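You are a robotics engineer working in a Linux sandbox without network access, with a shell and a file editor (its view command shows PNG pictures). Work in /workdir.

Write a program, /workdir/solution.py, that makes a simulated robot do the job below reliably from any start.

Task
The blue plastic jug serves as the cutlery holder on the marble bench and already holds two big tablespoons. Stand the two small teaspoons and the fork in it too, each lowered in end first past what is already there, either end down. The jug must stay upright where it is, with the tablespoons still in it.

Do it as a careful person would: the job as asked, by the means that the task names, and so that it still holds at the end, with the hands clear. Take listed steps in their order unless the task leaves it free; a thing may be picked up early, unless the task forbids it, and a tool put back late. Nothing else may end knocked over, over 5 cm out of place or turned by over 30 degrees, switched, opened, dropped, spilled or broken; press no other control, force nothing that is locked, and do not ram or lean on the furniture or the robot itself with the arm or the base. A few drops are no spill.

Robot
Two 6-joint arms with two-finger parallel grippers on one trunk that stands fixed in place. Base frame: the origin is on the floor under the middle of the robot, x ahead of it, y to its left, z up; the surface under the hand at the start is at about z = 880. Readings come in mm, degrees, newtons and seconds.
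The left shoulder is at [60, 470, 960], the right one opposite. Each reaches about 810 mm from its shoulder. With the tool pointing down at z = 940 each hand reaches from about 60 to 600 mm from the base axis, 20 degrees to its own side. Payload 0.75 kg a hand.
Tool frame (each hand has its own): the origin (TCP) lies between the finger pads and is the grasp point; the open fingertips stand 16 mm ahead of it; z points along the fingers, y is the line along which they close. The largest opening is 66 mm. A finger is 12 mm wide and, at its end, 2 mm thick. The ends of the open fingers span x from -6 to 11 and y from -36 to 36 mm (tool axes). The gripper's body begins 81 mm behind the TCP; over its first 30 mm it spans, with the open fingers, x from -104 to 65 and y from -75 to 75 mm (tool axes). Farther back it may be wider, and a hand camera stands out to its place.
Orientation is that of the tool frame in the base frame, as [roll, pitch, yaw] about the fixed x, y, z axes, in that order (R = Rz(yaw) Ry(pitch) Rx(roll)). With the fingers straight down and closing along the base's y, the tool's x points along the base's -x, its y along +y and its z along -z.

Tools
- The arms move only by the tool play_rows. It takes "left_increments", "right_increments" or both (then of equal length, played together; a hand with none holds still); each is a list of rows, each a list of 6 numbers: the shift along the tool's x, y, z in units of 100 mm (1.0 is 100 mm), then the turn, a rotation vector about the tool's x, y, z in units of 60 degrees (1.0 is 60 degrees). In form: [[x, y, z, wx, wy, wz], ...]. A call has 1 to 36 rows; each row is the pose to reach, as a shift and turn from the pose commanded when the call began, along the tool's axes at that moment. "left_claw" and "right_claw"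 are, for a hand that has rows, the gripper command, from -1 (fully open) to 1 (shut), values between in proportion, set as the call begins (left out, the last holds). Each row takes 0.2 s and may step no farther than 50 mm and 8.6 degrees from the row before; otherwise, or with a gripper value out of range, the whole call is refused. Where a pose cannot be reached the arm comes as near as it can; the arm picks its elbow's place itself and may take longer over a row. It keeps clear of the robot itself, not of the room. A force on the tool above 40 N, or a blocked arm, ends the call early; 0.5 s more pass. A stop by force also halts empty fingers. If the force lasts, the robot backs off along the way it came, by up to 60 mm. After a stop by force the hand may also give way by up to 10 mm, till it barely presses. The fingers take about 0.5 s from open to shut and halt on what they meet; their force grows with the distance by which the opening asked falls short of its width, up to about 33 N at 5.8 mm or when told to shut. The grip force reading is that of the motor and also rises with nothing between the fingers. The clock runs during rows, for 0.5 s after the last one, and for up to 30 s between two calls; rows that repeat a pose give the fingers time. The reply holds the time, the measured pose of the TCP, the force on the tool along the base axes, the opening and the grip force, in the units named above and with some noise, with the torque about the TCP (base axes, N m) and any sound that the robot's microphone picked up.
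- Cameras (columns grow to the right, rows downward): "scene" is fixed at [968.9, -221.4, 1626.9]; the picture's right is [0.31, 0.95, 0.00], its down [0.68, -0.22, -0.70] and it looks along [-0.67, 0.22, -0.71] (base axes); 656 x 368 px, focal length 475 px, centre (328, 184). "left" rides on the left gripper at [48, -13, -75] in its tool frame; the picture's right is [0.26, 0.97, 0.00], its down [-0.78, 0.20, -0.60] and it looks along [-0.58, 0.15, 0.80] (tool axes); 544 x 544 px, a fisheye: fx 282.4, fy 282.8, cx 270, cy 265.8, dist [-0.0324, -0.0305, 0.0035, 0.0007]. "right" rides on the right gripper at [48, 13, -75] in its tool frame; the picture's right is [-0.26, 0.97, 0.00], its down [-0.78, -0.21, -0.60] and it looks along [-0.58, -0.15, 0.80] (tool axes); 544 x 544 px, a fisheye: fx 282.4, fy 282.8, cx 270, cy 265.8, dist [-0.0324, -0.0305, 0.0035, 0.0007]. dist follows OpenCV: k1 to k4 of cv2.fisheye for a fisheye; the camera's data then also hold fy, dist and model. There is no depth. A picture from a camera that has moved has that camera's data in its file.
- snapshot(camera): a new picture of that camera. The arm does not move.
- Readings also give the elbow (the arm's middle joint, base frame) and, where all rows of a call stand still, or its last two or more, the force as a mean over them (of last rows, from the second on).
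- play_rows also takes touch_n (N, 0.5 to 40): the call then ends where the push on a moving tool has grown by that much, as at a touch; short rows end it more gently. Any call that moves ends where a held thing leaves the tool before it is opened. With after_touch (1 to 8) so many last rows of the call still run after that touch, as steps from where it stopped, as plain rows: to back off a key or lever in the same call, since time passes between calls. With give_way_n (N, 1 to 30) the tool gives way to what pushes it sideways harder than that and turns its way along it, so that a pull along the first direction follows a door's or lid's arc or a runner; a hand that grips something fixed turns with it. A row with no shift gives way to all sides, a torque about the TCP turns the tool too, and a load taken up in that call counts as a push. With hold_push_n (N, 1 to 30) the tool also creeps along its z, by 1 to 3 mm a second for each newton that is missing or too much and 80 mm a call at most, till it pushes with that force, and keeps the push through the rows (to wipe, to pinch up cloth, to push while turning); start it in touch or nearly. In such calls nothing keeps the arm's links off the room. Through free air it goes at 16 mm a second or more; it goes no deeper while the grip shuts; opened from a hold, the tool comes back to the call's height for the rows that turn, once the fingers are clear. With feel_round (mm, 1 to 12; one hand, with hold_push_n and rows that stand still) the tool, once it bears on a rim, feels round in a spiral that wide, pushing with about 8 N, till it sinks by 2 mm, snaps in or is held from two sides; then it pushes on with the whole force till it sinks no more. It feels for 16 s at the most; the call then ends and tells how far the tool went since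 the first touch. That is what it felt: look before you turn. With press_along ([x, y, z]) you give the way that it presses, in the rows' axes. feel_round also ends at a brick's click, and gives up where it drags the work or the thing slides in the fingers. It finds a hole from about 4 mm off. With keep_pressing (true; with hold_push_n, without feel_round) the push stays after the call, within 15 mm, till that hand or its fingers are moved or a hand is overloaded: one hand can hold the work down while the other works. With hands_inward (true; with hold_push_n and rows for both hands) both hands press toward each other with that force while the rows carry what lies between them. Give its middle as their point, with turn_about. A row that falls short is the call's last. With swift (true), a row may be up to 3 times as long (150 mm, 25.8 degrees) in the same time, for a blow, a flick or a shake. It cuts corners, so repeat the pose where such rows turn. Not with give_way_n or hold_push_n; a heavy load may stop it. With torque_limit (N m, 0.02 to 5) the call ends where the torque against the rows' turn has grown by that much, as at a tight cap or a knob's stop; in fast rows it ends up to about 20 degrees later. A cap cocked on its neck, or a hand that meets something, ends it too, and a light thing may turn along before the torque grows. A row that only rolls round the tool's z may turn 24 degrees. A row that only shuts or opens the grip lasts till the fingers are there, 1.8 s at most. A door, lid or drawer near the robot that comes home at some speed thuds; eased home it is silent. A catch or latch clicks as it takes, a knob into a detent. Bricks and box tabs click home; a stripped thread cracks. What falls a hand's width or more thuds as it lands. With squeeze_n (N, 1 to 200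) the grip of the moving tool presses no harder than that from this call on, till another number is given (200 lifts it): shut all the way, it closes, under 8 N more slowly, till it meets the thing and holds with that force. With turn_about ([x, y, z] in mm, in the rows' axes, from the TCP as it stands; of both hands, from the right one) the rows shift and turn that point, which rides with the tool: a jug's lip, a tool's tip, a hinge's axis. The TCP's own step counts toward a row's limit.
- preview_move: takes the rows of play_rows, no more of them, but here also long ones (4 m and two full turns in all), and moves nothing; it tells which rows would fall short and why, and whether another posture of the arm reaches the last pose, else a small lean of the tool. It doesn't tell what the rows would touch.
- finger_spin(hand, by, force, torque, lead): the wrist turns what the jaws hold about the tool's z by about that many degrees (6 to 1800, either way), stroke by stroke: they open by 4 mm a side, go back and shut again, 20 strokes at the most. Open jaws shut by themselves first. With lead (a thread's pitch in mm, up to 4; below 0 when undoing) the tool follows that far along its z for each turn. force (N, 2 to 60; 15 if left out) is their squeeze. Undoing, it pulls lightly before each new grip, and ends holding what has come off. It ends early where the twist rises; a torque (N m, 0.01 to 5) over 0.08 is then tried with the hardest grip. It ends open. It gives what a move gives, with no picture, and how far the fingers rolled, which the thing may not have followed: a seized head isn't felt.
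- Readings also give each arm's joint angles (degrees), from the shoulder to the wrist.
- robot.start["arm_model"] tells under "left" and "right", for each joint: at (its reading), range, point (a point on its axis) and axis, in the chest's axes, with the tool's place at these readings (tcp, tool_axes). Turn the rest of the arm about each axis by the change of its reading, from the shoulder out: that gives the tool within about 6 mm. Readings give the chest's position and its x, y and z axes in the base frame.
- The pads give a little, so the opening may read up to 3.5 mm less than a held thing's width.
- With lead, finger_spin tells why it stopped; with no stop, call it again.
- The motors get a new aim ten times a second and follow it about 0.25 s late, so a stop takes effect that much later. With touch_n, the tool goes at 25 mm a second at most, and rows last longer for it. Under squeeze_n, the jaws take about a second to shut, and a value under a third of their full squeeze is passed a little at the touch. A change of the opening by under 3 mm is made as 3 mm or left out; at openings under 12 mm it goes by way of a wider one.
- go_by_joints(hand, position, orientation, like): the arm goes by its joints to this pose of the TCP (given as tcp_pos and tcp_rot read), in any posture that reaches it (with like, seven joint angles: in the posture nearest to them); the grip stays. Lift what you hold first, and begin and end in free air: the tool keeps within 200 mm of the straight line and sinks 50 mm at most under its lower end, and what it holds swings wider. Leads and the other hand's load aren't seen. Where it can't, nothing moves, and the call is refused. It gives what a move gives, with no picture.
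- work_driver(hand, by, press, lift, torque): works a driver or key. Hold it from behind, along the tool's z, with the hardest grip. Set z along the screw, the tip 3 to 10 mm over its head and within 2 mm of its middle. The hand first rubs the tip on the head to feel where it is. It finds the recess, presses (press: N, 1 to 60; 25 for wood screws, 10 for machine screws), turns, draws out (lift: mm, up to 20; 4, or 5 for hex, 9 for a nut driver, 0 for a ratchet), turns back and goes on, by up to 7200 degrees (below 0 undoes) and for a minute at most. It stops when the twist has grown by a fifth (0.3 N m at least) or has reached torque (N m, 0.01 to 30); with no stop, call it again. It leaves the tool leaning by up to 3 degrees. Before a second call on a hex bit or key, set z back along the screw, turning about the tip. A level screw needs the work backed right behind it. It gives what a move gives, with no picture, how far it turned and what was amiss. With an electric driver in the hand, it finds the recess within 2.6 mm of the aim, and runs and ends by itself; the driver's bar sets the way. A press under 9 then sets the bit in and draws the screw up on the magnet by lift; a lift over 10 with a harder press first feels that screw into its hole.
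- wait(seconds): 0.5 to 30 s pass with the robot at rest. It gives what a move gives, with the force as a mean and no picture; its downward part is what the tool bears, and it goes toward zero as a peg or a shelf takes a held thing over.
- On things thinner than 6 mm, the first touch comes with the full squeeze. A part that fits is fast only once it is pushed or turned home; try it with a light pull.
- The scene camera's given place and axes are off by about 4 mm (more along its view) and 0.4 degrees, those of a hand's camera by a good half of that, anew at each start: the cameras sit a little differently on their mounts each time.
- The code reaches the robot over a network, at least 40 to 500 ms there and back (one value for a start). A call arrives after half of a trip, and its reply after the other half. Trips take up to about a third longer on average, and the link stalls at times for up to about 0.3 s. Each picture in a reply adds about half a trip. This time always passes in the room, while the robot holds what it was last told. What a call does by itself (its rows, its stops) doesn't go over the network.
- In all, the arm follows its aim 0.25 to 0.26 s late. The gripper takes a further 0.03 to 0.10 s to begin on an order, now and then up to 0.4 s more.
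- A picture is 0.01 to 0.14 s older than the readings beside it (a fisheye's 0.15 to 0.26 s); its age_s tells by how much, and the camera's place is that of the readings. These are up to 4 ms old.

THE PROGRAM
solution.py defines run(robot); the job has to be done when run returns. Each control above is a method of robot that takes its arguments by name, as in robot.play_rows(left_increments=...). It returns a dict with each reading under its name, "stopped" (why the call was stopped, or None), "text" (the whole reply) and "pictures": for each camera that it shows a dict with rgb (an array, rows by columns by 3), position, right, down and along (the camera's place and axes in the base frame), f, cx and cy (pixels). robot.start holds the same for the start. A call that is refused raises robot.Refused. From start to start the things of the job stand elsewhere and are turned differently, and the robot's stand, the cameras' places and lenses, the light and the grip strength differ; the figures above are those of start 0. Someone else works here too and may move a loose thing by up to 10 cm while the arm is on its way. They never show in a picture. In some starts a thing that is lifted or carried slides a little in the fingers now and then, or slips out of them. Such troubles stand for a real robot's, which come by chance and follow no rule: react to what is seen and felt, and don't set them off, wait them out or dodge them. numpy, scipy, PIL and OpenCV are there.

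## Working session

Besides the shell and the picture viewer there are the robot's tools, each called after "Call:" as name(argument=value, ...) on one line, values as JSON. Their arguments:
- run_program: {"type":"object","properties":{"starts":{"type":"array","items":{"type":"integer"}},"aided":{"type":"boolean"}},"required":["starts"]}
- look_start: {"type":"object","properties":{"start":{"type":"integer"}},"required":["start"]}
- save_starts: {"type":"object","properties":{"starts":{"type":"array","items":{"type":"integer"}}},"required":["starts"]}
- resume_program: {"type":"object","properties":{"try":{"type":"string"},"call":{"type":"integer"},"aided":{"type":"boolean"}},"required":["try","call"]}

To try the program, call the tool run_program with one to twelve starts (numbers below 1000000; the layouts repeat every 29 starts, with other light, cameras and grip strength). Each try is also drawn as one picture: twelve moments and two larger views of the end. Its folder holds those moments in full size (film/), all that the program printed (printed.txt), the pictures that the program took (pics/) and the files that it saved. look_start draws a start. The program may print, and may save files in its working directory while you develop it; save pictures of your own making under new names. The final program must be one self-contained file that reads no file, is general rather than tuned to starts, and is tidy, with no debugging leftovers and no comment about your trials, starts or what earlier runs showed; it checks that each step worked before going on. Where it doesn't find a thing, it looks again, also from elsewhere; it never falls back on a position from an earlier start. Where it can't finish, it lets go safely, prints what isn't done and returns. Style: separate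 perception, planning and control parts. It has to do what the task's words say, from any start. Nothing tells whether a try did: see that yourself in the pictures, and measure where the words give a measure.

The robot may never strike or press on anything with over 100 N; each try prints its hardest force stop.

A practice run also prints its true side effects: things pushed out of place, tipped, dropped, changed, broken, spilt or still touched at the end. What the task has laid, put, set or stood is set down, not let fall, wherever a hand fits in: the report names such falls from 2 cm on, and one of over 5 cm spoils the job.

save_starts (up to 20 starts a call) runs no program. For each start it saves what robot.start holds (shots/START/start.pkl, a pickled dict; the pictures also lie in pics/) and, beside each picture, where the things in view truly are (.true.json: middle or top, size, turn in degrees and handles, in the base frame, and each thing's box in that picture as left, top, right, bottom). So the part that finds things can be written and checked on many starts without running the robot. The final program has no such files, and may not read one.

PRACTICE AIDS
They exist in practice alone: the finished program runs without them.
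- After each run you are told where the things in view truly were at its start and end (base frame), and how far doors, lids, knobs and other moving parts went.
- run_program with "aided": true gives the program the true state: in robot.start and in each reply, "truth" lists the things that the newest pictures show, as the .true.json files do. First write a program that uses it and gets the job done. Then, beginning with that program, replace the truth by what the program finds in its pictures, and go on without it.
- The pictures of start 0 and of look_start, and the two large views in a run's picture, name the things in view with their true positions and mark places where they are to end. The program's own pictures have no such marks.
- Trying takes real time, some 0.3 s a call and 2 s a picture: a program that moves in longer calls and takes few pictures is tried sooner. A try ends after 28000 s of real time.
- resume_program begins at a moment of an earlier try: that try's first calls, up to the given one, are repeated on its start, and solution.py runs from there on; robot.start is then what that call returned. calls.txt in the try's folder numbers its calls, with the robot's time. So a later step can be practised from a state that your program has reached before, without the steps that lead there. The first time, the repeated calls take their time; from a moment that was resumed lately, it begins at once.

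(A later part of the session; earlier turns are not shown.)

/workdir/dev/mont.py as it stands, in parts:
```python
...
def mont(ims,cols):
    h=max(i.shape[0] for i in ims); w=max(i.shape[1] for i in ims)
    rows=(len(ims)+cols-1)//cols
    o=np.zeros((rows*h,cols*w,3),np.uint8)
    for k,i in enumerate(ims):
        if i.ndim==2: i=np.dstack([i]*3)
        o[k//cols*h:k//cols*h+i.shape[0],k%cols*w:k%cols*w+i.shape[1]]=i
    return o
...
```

```bash
cd /workdir; cat dev/kin.py dev/arm0.py dev/lib.py dev/show.py; cat solution.py | tail -120
```

```text
import numpy as np
def rz(a):
    c,s=np.cos(np.radians(a)),np.sin(np.radians(a)); return np.array([[c,-s,0],[s,c,0],[0,0,1.]])
def ry(a):
    c,s=np.cos(np.radians(a)),np.sin(np.radians(a)); return np.array([[c,0,s],[0,1.,0],[-s,0,c]])
class Kin:
    def __init__(s,start,h):
        m=start['arm_model'][h]; pts=np.array(m['point'])+start['chest position']
        s.sh=pts[1]; s.sg=np.sign(m['axis'][0][2]); s.lim=np.array(m['range'])[[0,1,3,4,5,6]]
        u=pts[3]-pts[1]; s.l1=np.linalg.norm(u); s.l2=np.linalg.norm(pts[5]-pts[3])
        s.l3=np.linalg.norm(np.array(m['tcp'])+start['chest position']-pts[5])
        u=rz(-s.sg*m['at'][0])@u
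        s.off=np.degrees(np.arctan2(u[0],u[2]))-m['at'][1]
    def fk(s,q):
        A=rz(s.sg*q[0]); e=s.sh+A@ry(q[1]+s.off)[:,2]*s.l1; F=A@ry(q[1]+q[2]); w=e+F[:,2]*s.l2
        R=F@rz(s.sg*q[3])@ry(q[4])@rz(s.sg*q[5])
        return w+R[:,2]*s.l3,R
    def ik(s,p,R):
        w=p-R[:,2]*s.l3-s.sh; d=np.linalg.norm(w); az=np.degrees(np.arctan2(w[1],w[0]))
        c=(d*d-s.l1**2-s.l2**2)/(2*s.l1*s.l2)
        if abs(c)>1: return []
        b=np.arccos(c); a=np.arctan2(np.hypot(w[0],w[1]),w[2])-np.arctan2(s.l2*np.sin(b),s.l1+s.l2*c)
        a,b=np.degrees([a,b]); M=(rz(az)@ry(a+b)).T@R; out=[]
        for f in (1,-1):
            q=np.array([s.sg*az,a-s.off,b+s.off,s.sg*np.degrees(np.arctan2(f*M[1,2],f*M[0,2])),f*np.degrees(np.arccos(np.clip(M[2,2],-1,1))),s.sg*np.degrees(np.arctan2(f*M[2,1],-f*M[2,0]))])
            out.append(q)
        return out
    def margin(s,q): return min((q-s.lim[:,0]).min(),(s.lim[:,1]-q).min())
import numpy as np, cv2, pickle, time
from scipy.spatial.transform import Rotation as Rot
np.set_printoptions(suppress=True,precision=1,linewidth=200)
UP=np.array([0,0,1.])
def tilted(head,tilt): return rz(head)@ry(180-tilt)
class Arm:
    def __init__(s,robot,h):
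        s.robot=robot;s.h=h;s.last=robot.start;s.k=Kin(robot.start,h)
        s.aim=s.q.copy(); s.goal=s.q.copy()
        s.lag=np.array([[-.3,-.95,-.6,-.3,-.35,-.3],[.3,.95,.6,.3,.35,.3]])
    @property
    def pose(s): return np.array(s.last[s.h+'_tcp_pos'],float),Rot.from_euler('xyz',s.last[s.h+'_tcp_rot'],degrees=True).as_matrix()
    @property
    def q(s): return np.delete(s.last[s.h+'_joint angles'],2)
    def ik(s,p,R): return s.k.ik(np.array(p,float),R)[0]
    def sync(s):
        p,R=s.k.fk(s.q); s.aim=s.q.copy()
        s.last=s.robot.go_by_joints(hand=s.h,position=p.tolist(),orientation=Rot.from_matrix(R).as_euler('xyz',degrees=True).tolist(),like=s.last[s.h+'_joint angles'])
    def play(s,qs,claw=None,hold=1,learn=True,**kw):
        prev=s.q; off=s.aim-prev; aims=[]; run=np.zeros(6)
        for q in qs:
            d=q-prev; mv=abs(d)>0.03
            off=np.where(mv,np.where(d>0,s.lag[1],s.lag[0]),off)
            run=np.where(d*run<0,d,run+d)
            aims.append(q+off); prev=q
        aims+=[aims[-1]]*hold
        while aims:
            p0,R0=s.k.fk(s.aim); rows=[]
            for a in aims[:36]:
                p,R=s.k.fk(a); w=Rot.from_matrix(R0.T@R).as_rotvec(degrees=True)
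                if np.linalg.norm(w)>120: break
                rows.append(np.r_[R0.T@(p-p0)/100,w/60].tolist())
            a={s.h+'_increments':rows}
            if claw is not None: a[s.h+'_claw']=claw
            s.last=s.robot.play_rows(**a,**kw)
            s.aim=aims[len(rows)-1]; aims=aims[len(rows):]
            if s.last['stopped']: print('STOP',s.last['stopped']); s.aim=s.q.copy(); break
        if learn and not s.last['stopped']:
            for j in range(6):
                if abs(run[j])>1.5: s.lag[int(run[j]>0),j]=s.aim[j]-s.q[j]
        s.goal=qs[-1]
        if VERB: s.rep()
    def rep(s):
        r=s.last;p,R=s.pose
        print(s.h,f"t{r['time_s']:5.1f}",'p',p,'err',p-s.k.fk(s.goal)[0],'q',s.q.round(0),'dq',s.q-s.goal,'F',r[s.h+'_ft_force'],'w',r[s.h+'_gripper_width'],r[s.h+'_gripper_force'],[k for k in r if 'sound' in k or 'heard' in k or 'reach' in k])
    def move(s,p,R,step=30,**kw):
        a=s.q;b=s.ik(p,R); assert s.k.margin(b)>2,b
        n=1
        while True:
            qs=[a+(b-a)*i/n for i in range(n+1)]; P=[s.k.fk(q) for q in qs]
            if all(np.linalg.norm(x[0]-y[0])<step and Rot.from_matrix(x[1].T@y[1]).magnitude()<.1 for x,y in zip(P,P[1:])): break
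            n+=1
        s.play(qs[1:],**kw)
    def line(s,p,R,step=10,**kw):
        p=np.array(p,float);p0,R0=s.k.fk(s.q); w=Rot.from_matrix(R@R0.T).as_rotvec()
        n=max(1,int(np.ceil(max(np.linalg.norm(p-p0)/step,np.linalg.norm(w)/.08))))
        s.play([s.ik(p0+(p-p0)*i/n,Rot.from_rotvec(w*i/n).as_matrix()@R0) for i in range(1,n+1)],**kw)
    def grip(s,w,n=4,**kw):
        s.last=s.robot.play_rows(**{s.h+'_increments':[[0]*6]*n,s.h+'_claw':1-w/33},**kw); s.rep()
import glob,pickle,json,sys,time,os
os.environ['OMP_NUM_THREADS']='1'
src=''.join(open(f).read() for f in sorted(glob.glob('/workdir/src/[a-y]_*.py')))
import types
S=types.ModuleType('S'); sys.modules['S']=S
exec(compile(src,'/workdir/dev/all.py','exec'),S.__dict__); open('/workdir/dev/all.py','w').write(src)
from S import *
from mont import mont
np.set_printoptions(suppress=True,precision=1,linewidth=220)
cv2.setNumThreads(1)
def start(s):
    st=pickle.load(open(f'/workdir/shots/{s}/start.pkl','rb')); T={}
    for c in('scene','left','right'):
        for x in json.load(open(f'/workdir/shots/{s}/pics/000_{c}.true.json'))['things']: T[x['name']+str(x.get('centre'))]=x
    return st,list(T.values())
def pose_of(r,h): return np.array(r[h+'_tcp_pos'],float),Rotation.from_euler('xyz',r[h+'_tcp_rot'],degrees=True).as_matrix()
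def start_view(st,c): return View(st['pictures'][c]) if c=='scene' else View(st['pictures'][c],pose_of(st,c),66)
import pickle,sys,cv2,numpy as np,glob
sys.path.insert(0,'dev')
from mont import mont
log=pickle.load(open(sorted(glob.glob('runs/*/log.pkl'))[-1],'rb'))
idx=[int(a) for a in sys.argv[1:]] or range(len(log))
ims=[]
for i in idx:
    im=log[i]['pic']['rgb'][...,::-1].copy()
    if im.shape[1]>544: im=cv2.resize(im,None,fx=544/656,fy=544/656,interpolation=cv2.INTER_AREA)
    cv2.putText(im,f"{i} {log[i].get('tag','')}",(5,20),0,.6,(0,255,255),2); ims.append(im)
cv2.imwrite('dev/m.png',mont(ims,3))
def rz(a):
    c,s=np.cos(np.radians(a)),np.sin(np.radians(a)); return np.array([[c,-s,0],[s,c,0],[0,0,1.]])
def ry(a):
    c,s=np.cos(np.radians(a)),np.sin(np.radians(a)); return np.array([[c,0,s],[0,1.,0],[-s,0,c]])
class Kin:
    def __init__(s,start,h):
        m=start['arm_model'][h]; pts=np.array(m['point'])+start['chest position']
        s.sh=pts[1]; s.sg=np.sign(m['axis'][0][2]); s.lim=np.array(m['range'])[[0,1,3,4,5,6]]
        u=pts[3]-pts[1]; s.l1=np.linalg.norm(u); s.l2=np.linalg.norm(pts[5]-pts[3])
        s.l3=np.linalg.norm(np.array(m['tcp'])+start['chest position']-pts[5])
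        u=rz(-s.sg*m['at'][0])@u
        s.off=np.degrees(np.arctan2(u[0],u[2]))-m['at'][1]
    def fk(s,q):
        A=rz(s.sg*q[0]); e=s.sh+A@ry(q[1]+s.off)[:,2]*s.l1; F=A@ry(q[1]+q[2]); w=e+F[:,2]*s.l2
        R=F@rz(s.sg*q[3])@ry(q[4])@rz(s.sg*q[5])
        return w+R[:,2]*s.l3,R
    def ik(s,p,R):
        w=p-R[:,2]*s.l3-s.sh; d=np.linalg.norm(w); az=np.degrees(np.arctan2(w[1],w[0]))
        c=(d*d-s.l1**2-s.l2**2)/(2*s.l1*s.l2)
        if abs(c)>1: return []
        b=np.arccos(c); a=np.arctan2(np.hypot(w[0],w[1]),w[2])-np.arctan2(s.l2*np.sin(b),s.l1+s.l2*c)
        a,b=np.degrees([a,b]); M=(rz(az)@ry(a+b)).T@R; out=[]
        for f in (1,-1):
            q=np.array([s.sg*az,a-s.off,b+s.off,s.sg*np.degrees(np.arctan2(f*M[1,2],f*M[0,2])),f*np.degrees(np.arccos(np.clip(M[2,2],-1,1))),s.sg*np.degrees(np.arctan2(f*M[2,1],-f*M[2,0]))])
            out.append(q)
        return out
    def margin(s,q): return min((q-s.lim[:,0]).min(),(s.lim[:,1]-q).min())
import numpy as np, cv2, pickle, time
from scipy.spatial.transform import Rotation as Rot
np.set_printoptions(suppress=True,precision=1,linewidth=200)
UP=np.array([0,0,1.])
def tilted(head,tilt): return rz(head)@ry(180-tilt)
class Arm:
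    def __init__(s,robot,h):
        s.robot=robot;s.h=h;s.last=robot.start;s.k=Kin(robot.start,h)
        s.aim=s.q.copy(); s.goal=s.q.copy()
        s.lag=np.array([[-.3,-.95,-.6,-.3,-.35,-.3],[.3,.95,.6,.3,.35,.3]])
    @property
    def pose(s): return np.array(s.last[s.h+'_tcp_pos'],float),Rot.from_euler('xyz',s.last[s.h+'_tcp_rot'],degrees=True).as_matrix()
    @property
    def q(s): return np.delete(s.last[s.h+'_joint angles'],2)
    def ik(s,p,R): return s.k.ik(np.array(p,float),R)[0]
    def sync(s):
        p,R=s.k.fk(s.q); s.aim=s.q.copy()
        s.last=s.robot.go_by_joints(hand=s.h,position=p.tolist(),orientation=Rot.from_matrix(R).as_euler('xyz',degrees=True).tolist(),like=s.last[s.h+'_joint angles'])
    def play(s,qs,claw=None,hold=1,learn=True,**kw):
        prev=s.q; off=s.aim-prev; aims=[]; run=np.zeros(6)
        for q in qs:
            d=q-prev; mv=abs(d)>0.03
            off=np.where(mv,np.where(d>0,s.lag[1],s.lag[0]),off)
            run=np.where(d*run<0,d,run+d)
            aims.append(q+off); prev=q
        aims+=[aims[-1]]*hold
        while aims:
            p0,R0=s.k.fk(s.aim); rows=[]
            for a in aims[:36]:
                p,R=s.k.fk(a); w=Rot.from_matrix(R0.T@R).as_rotvec(degrees=True)
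                if np.linalg.norm(w)>120: break
                rows.append(np.r_[R0.T@(p-p0)/100,w/60].tolist())
            a={s.h+'_increments':rows}
            if claw is not None: a[s.h+'_claw']=claw
            s.last=s.robot.play_rows(**a,**kw)
            s.aim=aims[len(rows)-1]; aims=aims[len(rows):]
            if s.last['stopped']: print('STOP',s.last['stopped']); s.aim=s.q.copy(); break
        if learn and not s.last['stopped']:
            for j in range(6):
                if abs(run[j])>1.5: s.lag[int(run[j]>0),j]=s.aim[j]-s.q[j]
        s.goal=qs[-1]
        if VERB: s.rep()
    def rep(s):
        r=s.last;p,R=s.pose
        print(s.h,f"t{r['time_s']:5.1f}",'p',p,'err',p-s.k.fk(s.goal)[0],'q',s.q.round(0),'dq',s.q-s.goal,'F',r[s.h+'_ft_force'],'w',r[s.h+'_gripper_width'],r[s.h+'_gripper_force'],[k for k in r if 'sound' in k or 'heard' in k or 'reach' in k])
    def move(s,p,R,step=30,**kw):
        a=s.q;b=s.ik(p,R); assert s.k.margin(b)>2,b
        n=1
        while True:
            qs=[a+(b-a)*i/n for i in range(n+1)]; P=[s.k.fk(q) for q in qs]
            if all(np.linalg.norm(x[0]-y[0])<step and Rot.from_matrix(x[1].T@y[1]).magnitude()<.1 for x,y in zip(P,P[1:])): break
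            n+=1
        s.play(qs[1:],**kw)
    def line(s,p,R,step=10,**kw):
        p=np.array(p,float);p0,R0=s.k.fk(s.q); w=Rot.from_matrix(R@R0.T).as_rotvec()
        n=max(1,int(np.ceil(max(np.linalg.norm(p-p0)/step,np.linalg.norm(w)/.08))))
        s.play([s.ik(p0+(p-p0)*i/n,Rot.from_rotvec(w*i/n).as_matrix()@R0) for i in range(1,n+1)],**kw)
    def grip(s,w,n=4,**kw):
        s.last=s.robot.play_rows(**{s.h+'_increments':[[0]*6]*n,s.h+'_claw':1-w/33},**kw); s.rep()
VERB=False
def run(robot):
    A={h:Arm(robot,h) for h in('left','right')}; log=[]
    def snap(c,tag,**kw):
        r=robot.snapshot(camera=c); log.append(dict(tag=tag,cam=c,pic=r['pictures'][c],pose=A[c].pose if c in A else None,q=A[c].q if c in A else None,truth=r.get('truth'),**kw))
    T=robot.start['truth']
    for h,s in(('left',1),('right',-1)):
        a=A[h]; a.sync(); p=a.pose[0]
        a.line([p[0],p[1],max(p[2],1100)],tilted(0,0),step=25)
        a.move([300,s*480,1120],tilted(0,0))
    snap('scene','park')
    for h,s in(('left',1),('right',-1)):
        a=A[h]
        a.move([390,s*330,1110],tilted(0,0)); snap(h,'survey')
        a.move([480,s*200,1110],tilted(0,10)); snap(h,'survey')
        for t in T:
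            if t['name'] in('teaspoon','fork') and t['centre'][1]*s>0:
                c=np.r_[t['centre'][:2],880]; hd=t['yaw']+90; n=t['size'][1]
                a.move(c+[0,0,210],tilted(0,0))
                J=[x for x in T if x['name']=='measuring jug']
                near=not J or np.linalg.norm(c[:2]-J[0]['centre'][:2])<200
                if not near: a.line(c+[10,0,90],tilted(0,0),step=25); snap(h,'top',piece=t); a.line(c+[0,0,210],tilted(0,0),step=25)
                else: snap(h,'top',piece=t)
                g=c-rz(hd)[:,0]*(n/2-20); R=tilted(hd,45); tip=R@[6,0,16]
                b=g-rz(hd)[:,0]*120
                sol=[a.k.ik(g-tip+UP*z,R) for z in(210,30)]
                if J and np.linalg.norm(b[:2]-J[0]['centre'][:2])>190 and not near and all(x and a.k.margin(x[0])>6 and x[0][4]>10 for x in sol):
                    a.move(g-tip+UP*210,R)
                    a.line(g-tip+UP*120-rz(hd)[:,0]*15,R,step=20); snap(h,'high',piece=t)
                    a.line(g-tip+UP*70,R,step=20); snap(h,'mid',piece=t)
                    if b[0]<480: a.line(g-tip+UP*30,R,step=10); snap(h,'low',piece=t)
                    a.line(g-tip+UP*210,R,step=25)
        a.move([300,s*480,1120],tilted(0,0))
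    pickle.dump(log,open('log.pkl','wb'))
```

View /workdir/start0/pics/000_scene.png

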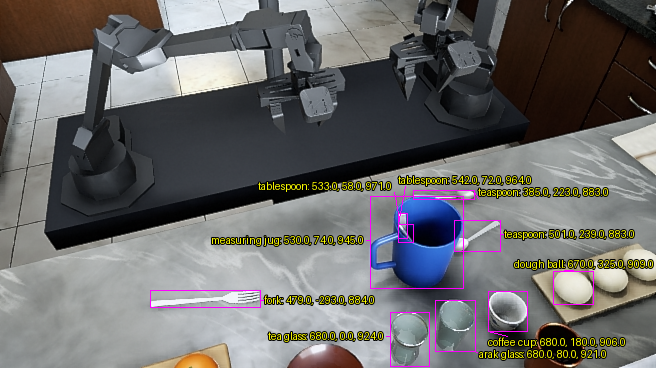

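View /workdir/start0/pics/000_left.png

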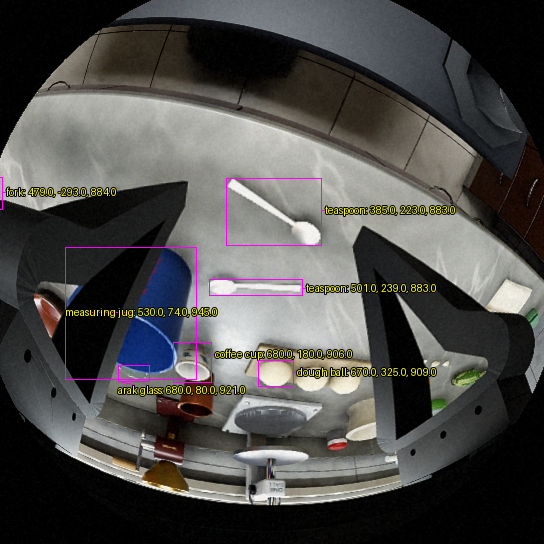

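```bash
cd /workdir; cat shots/0/pics/000_scene.true.json | head -c 3000; echo; cat dev/t_find.py dev/t_jug.py dev/t_cal.py dev/mont.py; ls runs/007_start1 runs/007_start1/film; cat runs/007_start1/printed.txt | tail -30
```

```text
{"time_s": 0.0, "things": [{"name": "teaspoon", "centre": [385.0, 223.0, 883.0], "size": [27.0, 124.0, 7.0], "yaw": -17.0, "tilt": 0, "foot_top_z": [880.0, 887.0], "box": [413, 190, 474, 199]}, {"name": "teaspoon", "centre": [501.0, 239.0, 883.0], "size": [27.0, 124.0, 7.0], "yaw": -164.0, "tilt": 0, "foot_top_z": [880.0, 887.0], "box": [454, 220, 500, 251]}, {"name": "fork", "centre": [479.0, -293.0, 884.0], "size": [23.0, 192.0, 7.0], "yaw": -13.0, "tilt": 0, "foot_top_z": [880.0, 887.0], "box": [150, 290, 260, 307]}, {"name": "measuring jug", "centre": [530.0, 74.0, 945.0], "size": [165.0, 116.0, 130.0], "yaw": -88.0, "tilt": 0, "foot_top_z": [880.0, 1010.0], "handles": [[532.0, 1.0, 955.0]], "box": [370, 196, 463, 288]}, {"name": "tablespoon", "centre": [533.0, 58.0, 971.0], "size": [39.0, 176.0, 7.0], "yaw": -98.0, "tilt": 95, "foot_top_z": [880.0, 1061.0], "box": [398, 213, 407, 238]}, {"name": "tablespoon", "centre": [542.0, 72.0, 964.0], "size": [39.0, 176.0, 7.0], "yaw": -167.0, "tilt": 117, "foot_top_z": [884.0, 1045.0], "box": [398, 224, 413, 242]}, {"name": "tea glass", "centre": [680.0, 0.0, 924.0], "size": [56.0, 56.0, 89.0], "yaw": 90.0, "tilt": 0, "foot_top_z": [880.0, 969.0], "box": [390, 312, 429, 366]}, {"name": "coffee cup", "centre": [680.0, 180.0, 906.0], "size": [60.0, 60.0, 52.0], "yaw": 90.0, "tilt": 0, "foot_top_z": [880.0, 932.0], "box": [488, 291, 527, 331]}, {"name": "arak glass", "centre": [680.0, 80.0, 921.0], "size": [54.0, 54.0, 82.0], "yaw": 90.0, "tilt": 0, "foot_top_z": [880.0, 962.0], "box": [435, 300, 475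, 351]}, {"name": "dough ball", "centre": [670.0, 325.0, 909.0], "size": [62.0, 62.0, 35.0], "yaw": 90.0, "tilt": 0, "foot_top_z": [892.0, 927.0], "box": [553, 271, 593, 304]}]}
from lib import *
def ev(s,v,T,tag,res):
    lo,hi=((200,-450),(650,560)) if not v.on_hand else (np.maximum(v.position[:2]-[300,300],(180,-600)),np.minimum(v.position[:2]+[300,300],(700,640)))
    P=find_pieces(v,lo,hi); used=set()
    for t in T:
        if t['name'] in('teaspoon','fork'):
            sh=TEASPOON if t['name']=='teaspoon' else FORK
            tp=Piece(sh,np.array(t['centre']),t['yaw']+90); vis=v.shows(v.project(tp.spine())).mean()
            m=[i for i,p in enumerate(P) if p.shape is sh and level_distance(p.centre,t['centre'])<45 and abs(wrap(p.heading-t['yaw']-90))<20]
            if m: used.add(m[0])
            if vis>.95: res.append(('T',round(P[m[0]].score,2) if m else 0,s,tag,t['name'][0],round(np.linalg.norm(v.position-t['centre']))))
    for p in [p for i,p in enumerate(P) if i not in used][:1]: res.append(('F',round(p.score,2),s,tag,p.shape.name[0],p.centre[:2].round().tolist()))
def summary(res):
    T=sorted([r for r in res if r[0]=='T'],key=lambda r:r[1]); F=sorted([r for r in res if r[0]=='F'],key=lambda r:-r[1])
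    print('true',len(T),np.percentile([r[1] for r in T],[5,10,25,50,75]).round(2).tolist(),'false',np.percentile([r[1] for r in F],[50,75,90,100]).round(2).tolist())
    f=lambda L:' '.join(str([float(r[1]),*r[2:]]).replace(' ','').replace("'",'') for r in L)
    print(f(T[:14])); print(f(F[:8]))
if __name__=='__main__':
  res=[]
  if sys.argv[1]=='runs':
    for d in ('008_start0','008_start2','009_start15'):
        log=pickle.load(open(f'../runs/{d}/log.pkl','rb')); T=start(int(d.split('start')[1]))[1]
        for i,r in enumerate(log):
            if r['cam']!='scene': ev(d[4:],View(r['pic'],r['pose'],66),T,r['tag']+str(i),res)
  else:
    for s in range(int(sys.argv[2]),int(sys.argv[3])):
      st,T=start(s)
      for c in sys.argv[1].split(','): ev(s,start_view(st,c),T,c[0],res)
  summary(res)
from lib import *
E=[];ims=[]
g=Grid(*WORK_AREA,3.0,880)
for s in range(40):
    st,T=start(s); v=start_view(st,'scene')
    J=[x for x in T if x['name']=='measuring jug']; r=find_jug(v)
    if J and r:
        j=np.array(J[0]['centre'])-24.5*toward(J[0]['yaw']); E.append(np.r_[(r[0]-j)[:2],r[1]*100])
    else: print(s,r)
    for c in ('scene',) if s<20 else (('left',) if s%2 else ('right',)):
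        v=start_view(st,c); b=bare_bench(v,g); im=v.sample(v.rgb,v.project(g.points))[...,::-1].astype(np.uint8).copy()
        im[~b]=im[~b]*.6+np.array([0,0,90]); cv2.putText(im,str(s),(5,20),0,.6,(0,255,255),2); ims.append(im)
E=np.array(E); print(E.mean(0),E.std(0),abs(E).max(0),E[:,2].min())
cv2.imwrite('m.png',mont(ims[:32],4))
from lib import *
acc={'teaspoon':[],'fork':[]}
for s in range(40):
    st,T=start(s); v=start_view(st,'scene')
    for t in T:
        if t['name'] in acc:
            sh=TEASPOON if t['name']=='teaspoon' else FORK
            g=Grid(np.array(t['centre'])-130,np.array(t['centre'])+130,1.0,884)
            P=[p for p in outline_guesses(v,sh,g,[t['yaw']+90],10) if level_distance(p.centre,t['centre'])<15]
            if not P or P[0].score<0.6: continue
            f=OutlineFit(sh,P[0].centre,P[0].heading,(40,40,.1,20,.01,.01,.01)); f.add(v)
            a,b=np.meshgrid(np.arange(-110,110,.25),np.arange(-22,22,.25))
            im=v.sample(v.grey,v.project(f.centre+np.stack([a,b,0*a],-1)@rot_z(f.heading).T))
            acc[t['name']].append(im-np.median(im))
ims=[]
for k,a in acc.items():
    m=np.mean(a,0); print(k,len(a)); im=np.clip(90+m*2.2,0,255).astype(np.uint8); im=cv2.resize(np.dstack([im]*3),None,fx=2,fy=2)
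    for p in (TEASPOON if k=='teaspoon' else FORK).points: cv2.circle(im,(int((p[0]+110)*8),int((p[1]+22)*8)),1,(0,0,255),-1)
    ims.append(cv2.resize(im,None,fx=.9,fy=.9))
    row=m[84:92].mean(0); d=np.gradient(row); x=np.arange(-110,110,.25); print(x[d.argmax()],x[d.argmin()])
o=[]
for d in ('008_start0','008_start2','009_start15'):
    for r in pickle.load(open(f'../runs/{d}/log.pkl','rb')):
        if r['tag'] in('high','mid','low'): o.append(r['pic']['rgb'][0:280,140:404,::-1])
print(len(o))
cv2.imwrite('m.png',np.vstack([mont(ims,1),mont(o[:12],6)[:,:ims[0].shape[1]]]))
import pickle,sys,cv2,numpy as np
def mont(ims,cols):
    h=max(i.shape[0] for i in ims); w=max(i.shape[1] for i in ims)
    rows=(len(ims)+cols-1)//cols
    o=np.zeros((rows*h,cols*w,3),np.uint8)
    for k,i in enumerate(ims):
        if i.ndim==2: i=np.dstack([i]*3)
        o[k//cols*h:k//cols*h+i.shape[0],k%cols*w:k%cols*w+i.shape[1]]=i
    return o
if __name__=='__main__':
    a,b=int(sys.argv[1]),int(sys.argv[2]); cam=sys.argv[3]
    ims=[]
    for s in range(a,b):
        im=pickle.load(open(f'shots/{s}/start.pkl','rb'))['pictures'][cam]['rgb'][...,::-1].copy()
        cv2.putText(im,str(s),(5,25),0,0.9,(0,255,255),2); ims.append(im)
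    cv2.imwrite('dev/m.png',mont(ims,3))
runs/007_start1:
calls.txt
film
film.png
log.pkl
pics
printed.txt
solution.py

runs/007_start1/film:
00_0s.png
01_5s.png
02_12s.png
03_12s.png
04_18s.png
05_24s.png
06_25s.png
07_35s.png
08_43s.png
09_43s.png
10_47s.png
11_48s.png
left t  1.1 p [ 314.   277.1 1134.5] err [-0.1 -0.3  0.4] q [ 37.  -6.  82.   0. 104.  37.] dq [0. 0. 0. 0. 0. 0.] F [0.1, 0.4, 5.0] w 65.9 0.1 []
left t  5.5 p [ 480.8  262.7 1015.3] err [  1.6  -2.7 -10.3] q [ 42.  33.  62. -42. 104. 110.] dq [ 0.1  1.5 -0.3  0.  -0.  -0. ] F [-14.5, 15.1, -4.3] w 65.9 0.0 []
    high [385.0, 326.0, 883.0] -171.0 0 [880.0, 887.0]
    high [495.0, 314.0, 883.0] -18.0 0 [880.0, 887.0]
left t  9.0 p [475.  264.1 923.9] err [-4.2 -1.3 -1.7] q [ 42.  35.  75. -40.  91. 121.] dq [ 0.3 -0.6  1.2  0.5 -0.6  0.4] F [1.6, -2.1, 6.2] w 33.1 0.0 []
    hover [385.0, 326.0, 883.0] -171.0 0 [880.0, 887.0]
    hover [495.0, 314.0, 883.0] -18.0 0 [880.0, 887.0]
left t 11.6 p [479.3 265.8 906.2] err [0.1 0.4 0.6] q [ 42.  37.  75. -40.  90. 122.] dq [-0.1 -0.1 -0.1  0.1 -0.  -0.2] F [1.0, -2.3, 5.3] w 33.1 0.1 []
left t 13.1 p [478.2 265.2 900.4] err [-1.  -0.2 -0.2] q [ 42.  38.  76. -40.  89. 123.] dq [ 0.  -0.1  0.2  0.1 -0.1  0.1] F [3.0, -1.5, 5.6] w 33.1 0.1 []
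left t 14.5 p [478.4 265.3 898.7] err [-0.8 -0.1  3.1] q [ 42.  38.  76. -40.  89. 123.] dq [ 0.  -0.3 -0.1  0.1  0.3 -0.1] F [-5.1, 1.4, 9.6] w 32.8 0.1 []
left t 16.0 p [479.2 265.  898.3] err [-0.  -0.4  7.7] q [ 42.  38.  76. -40.  89. 124.] dq [ 0.  -0.6 -0.4 -0.1  0.9 -0.2] F [-19.6, 11.4, 11.7] w 31.6 0.0 []
left t 17.7 p [479.4 264.7 898.1] err [ 0.2 -0.7 12.5] q [ 42.  38.  76. -41.  89. 124.] dq [ 0.1 -0.8 -0.9 -0.3  1.7  0. ] F [-7.3, -2.6, 19.9] w 31.2 0.1 []
    touch [385.0, 326.0, 883.0] -171.0 0 [880.0, 887.0]
    touch [495.0, 314.0, 883.0] -18.0 0 [880.0, 887.0]
left t 20.2 p [482.5 264.3 898. ] err [ 3.3 -1.1 12.4] q [ 42.  38.  76. -41.  88. 124.] dq [ 0.1 -0.8 -0.9 -0.9  0.9 -0.4] F [-0.8, -6.3, 18.7] w 10.1 30.6 []
    shut [385.0, 326.0, 883.0] -171.0 0 [880.0, 887.0]
    shut [502.0, 313.0, 884.0] -20.0 1 [880.0, 887.0]
left t 23.8 p [479.7 267.5 921.8] err [ -2.8   3.2 -16.2] q [ 42.  37.  73. -40.  93. 119.] dq [-0.2  1.5  0.8  0.5 -0.3 -0.2] F [0.1, -1.1, -9.2] w 10.1 30.9 []
    lift [385.0, 326.0, 883.0] -171.0 0 [880.0, 887.0]
    lift [499.0, 316.0, 908.0] -20.0 3 [903.0, 912.0]
    lift [385.0, 326.0, 883.0] -171.0 0 [880.0, 887.0]
    lift [499.0, 316.0, 908.0] -20.0 3 [904.0, 912.0]
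left t 28.8 p [ 483.   265.9 1049.2] err [0.5 1.6 1.2] q [ 42.  32.  56. -42. 108. 106.] dq [-0.3  0.3 -0.7  0.2  0.7 -0.2] F [0.5, 0.8, -8.6] w 10.1 31.3 []
left t 37.9 p [ 397.8  251.3 1091.1] err [-2.2  1.3 11.1] q [ 20. -14. 111.  36.  51. -56.] dq [-0.2 -1.1 -0.8 -0.2  1.1  0.4] F [11.6, -4.6, 5.1] w 10.1 30.9 []
left t 46.4 p [ 399.3  251.5 1075.8] err [-0.7  1.5 -4.2] q [ 22. -11. 108.  29.  54. 130.] dq [-0.   0.3  0.3 -0.4  0.2 -0.6] F [-11.3, 2.7, -6.6] w 10.1 30.6 []
    hang [385.0, 326.0, 883.0] -171.0 0 [880.0, 887.0]
    hang [407.0, 241.0, 1019.0] 28.0 88 [957.0, 1082.0]
    hang [385.0, 326.0, 883.0] -171.0 0 [880.0, 887.0]
    hang [408.0, 241.0, 1020.0] 28.0 88 [957.0, 1082.0]
```

```bash
cd /workdir; python3 -c "
import pickle,cv2,sys
sys.path.insert(0,'dev')
from mont import mont
log=pickle.load(open('runs/007_start1/log.pkl','rb'))
print([(i,l['tag'],l['cam']) for i,l in enumerate(log)])
ims=[l['pic']['rgb'][...,::-1] for l in log if l['cam']=='left' and l['tag'] in('touch','lift','hang')]
cv2.imwrite('dev/m.png',mont(ims,3))
"
```

```text
Traceback (most recent call last):
  File "<string>", line 6, in <module>
    print([(i,l['tag'],l['cam']) for i,l in enumerate(log)])
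                       ~^^^^^^^
KeyError: 'cam'
```

View /workdir/dev/m.png

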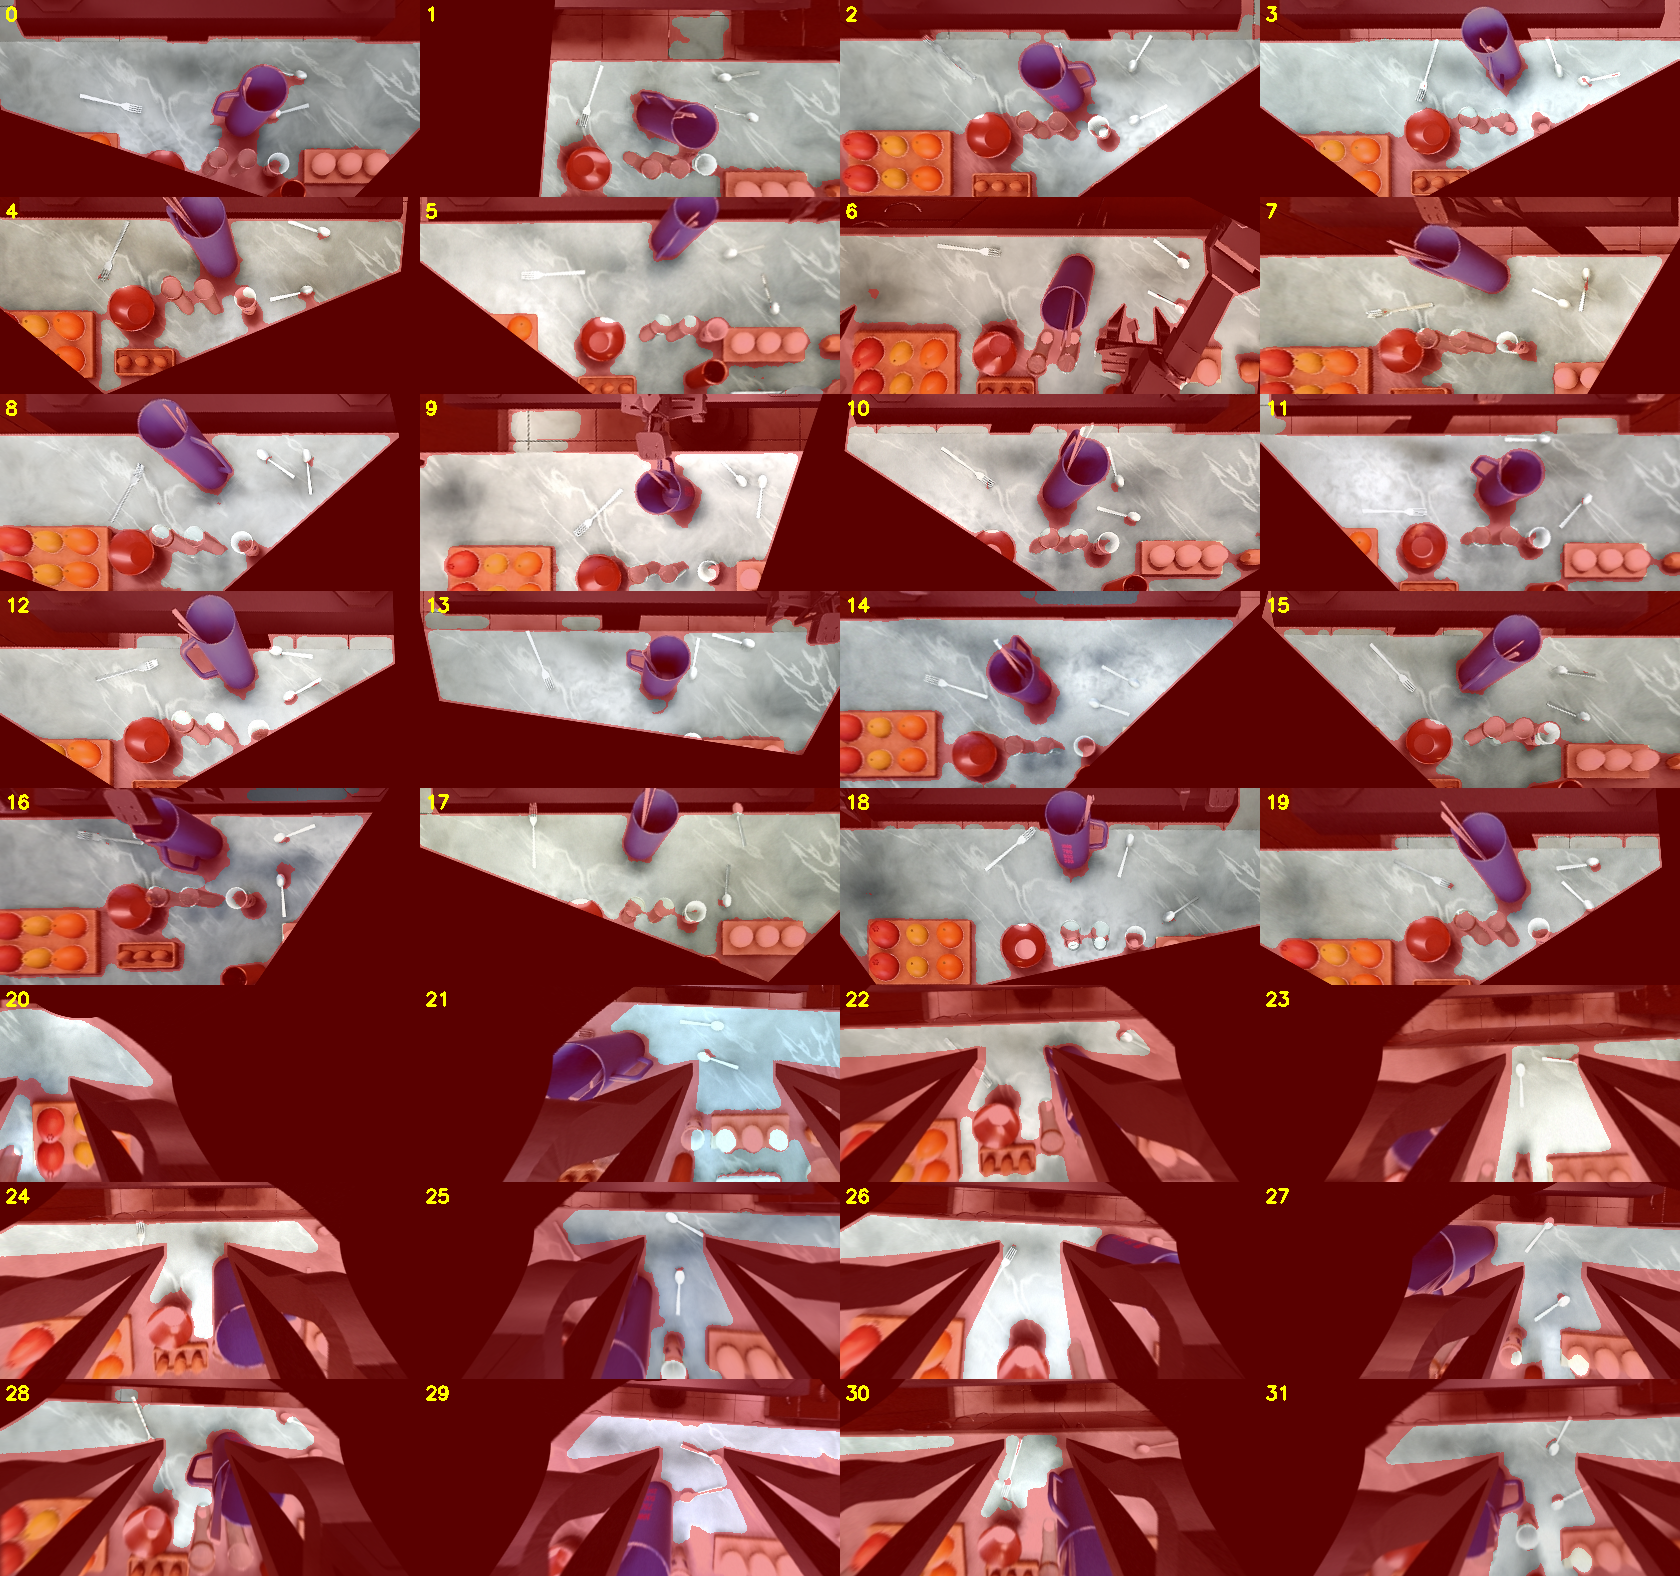

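```bash
cd /workdir; ls runs/007_start1/pics/*.png | xargs -n1 basename | tr '\n' ' '; python3 -c "
import pickle,cv2,sys,glob
sys.path.insert(0,'dev')
from mont import mont
f=sorted(glob.glob('runs/007_start1/pics/*left.png'))
ims=[cv2.imread(x) for x in f[-4:-1]]
cv2.imwrite('dev/m.png',mont(ims,3))
"
```

```text
000_left.png 000_right.png 000_scene.png 004_left.png 006_left.png 014_left.png 016_left.png 019_left.png 020_scene.png 028_left.png 029_scene.png 
```

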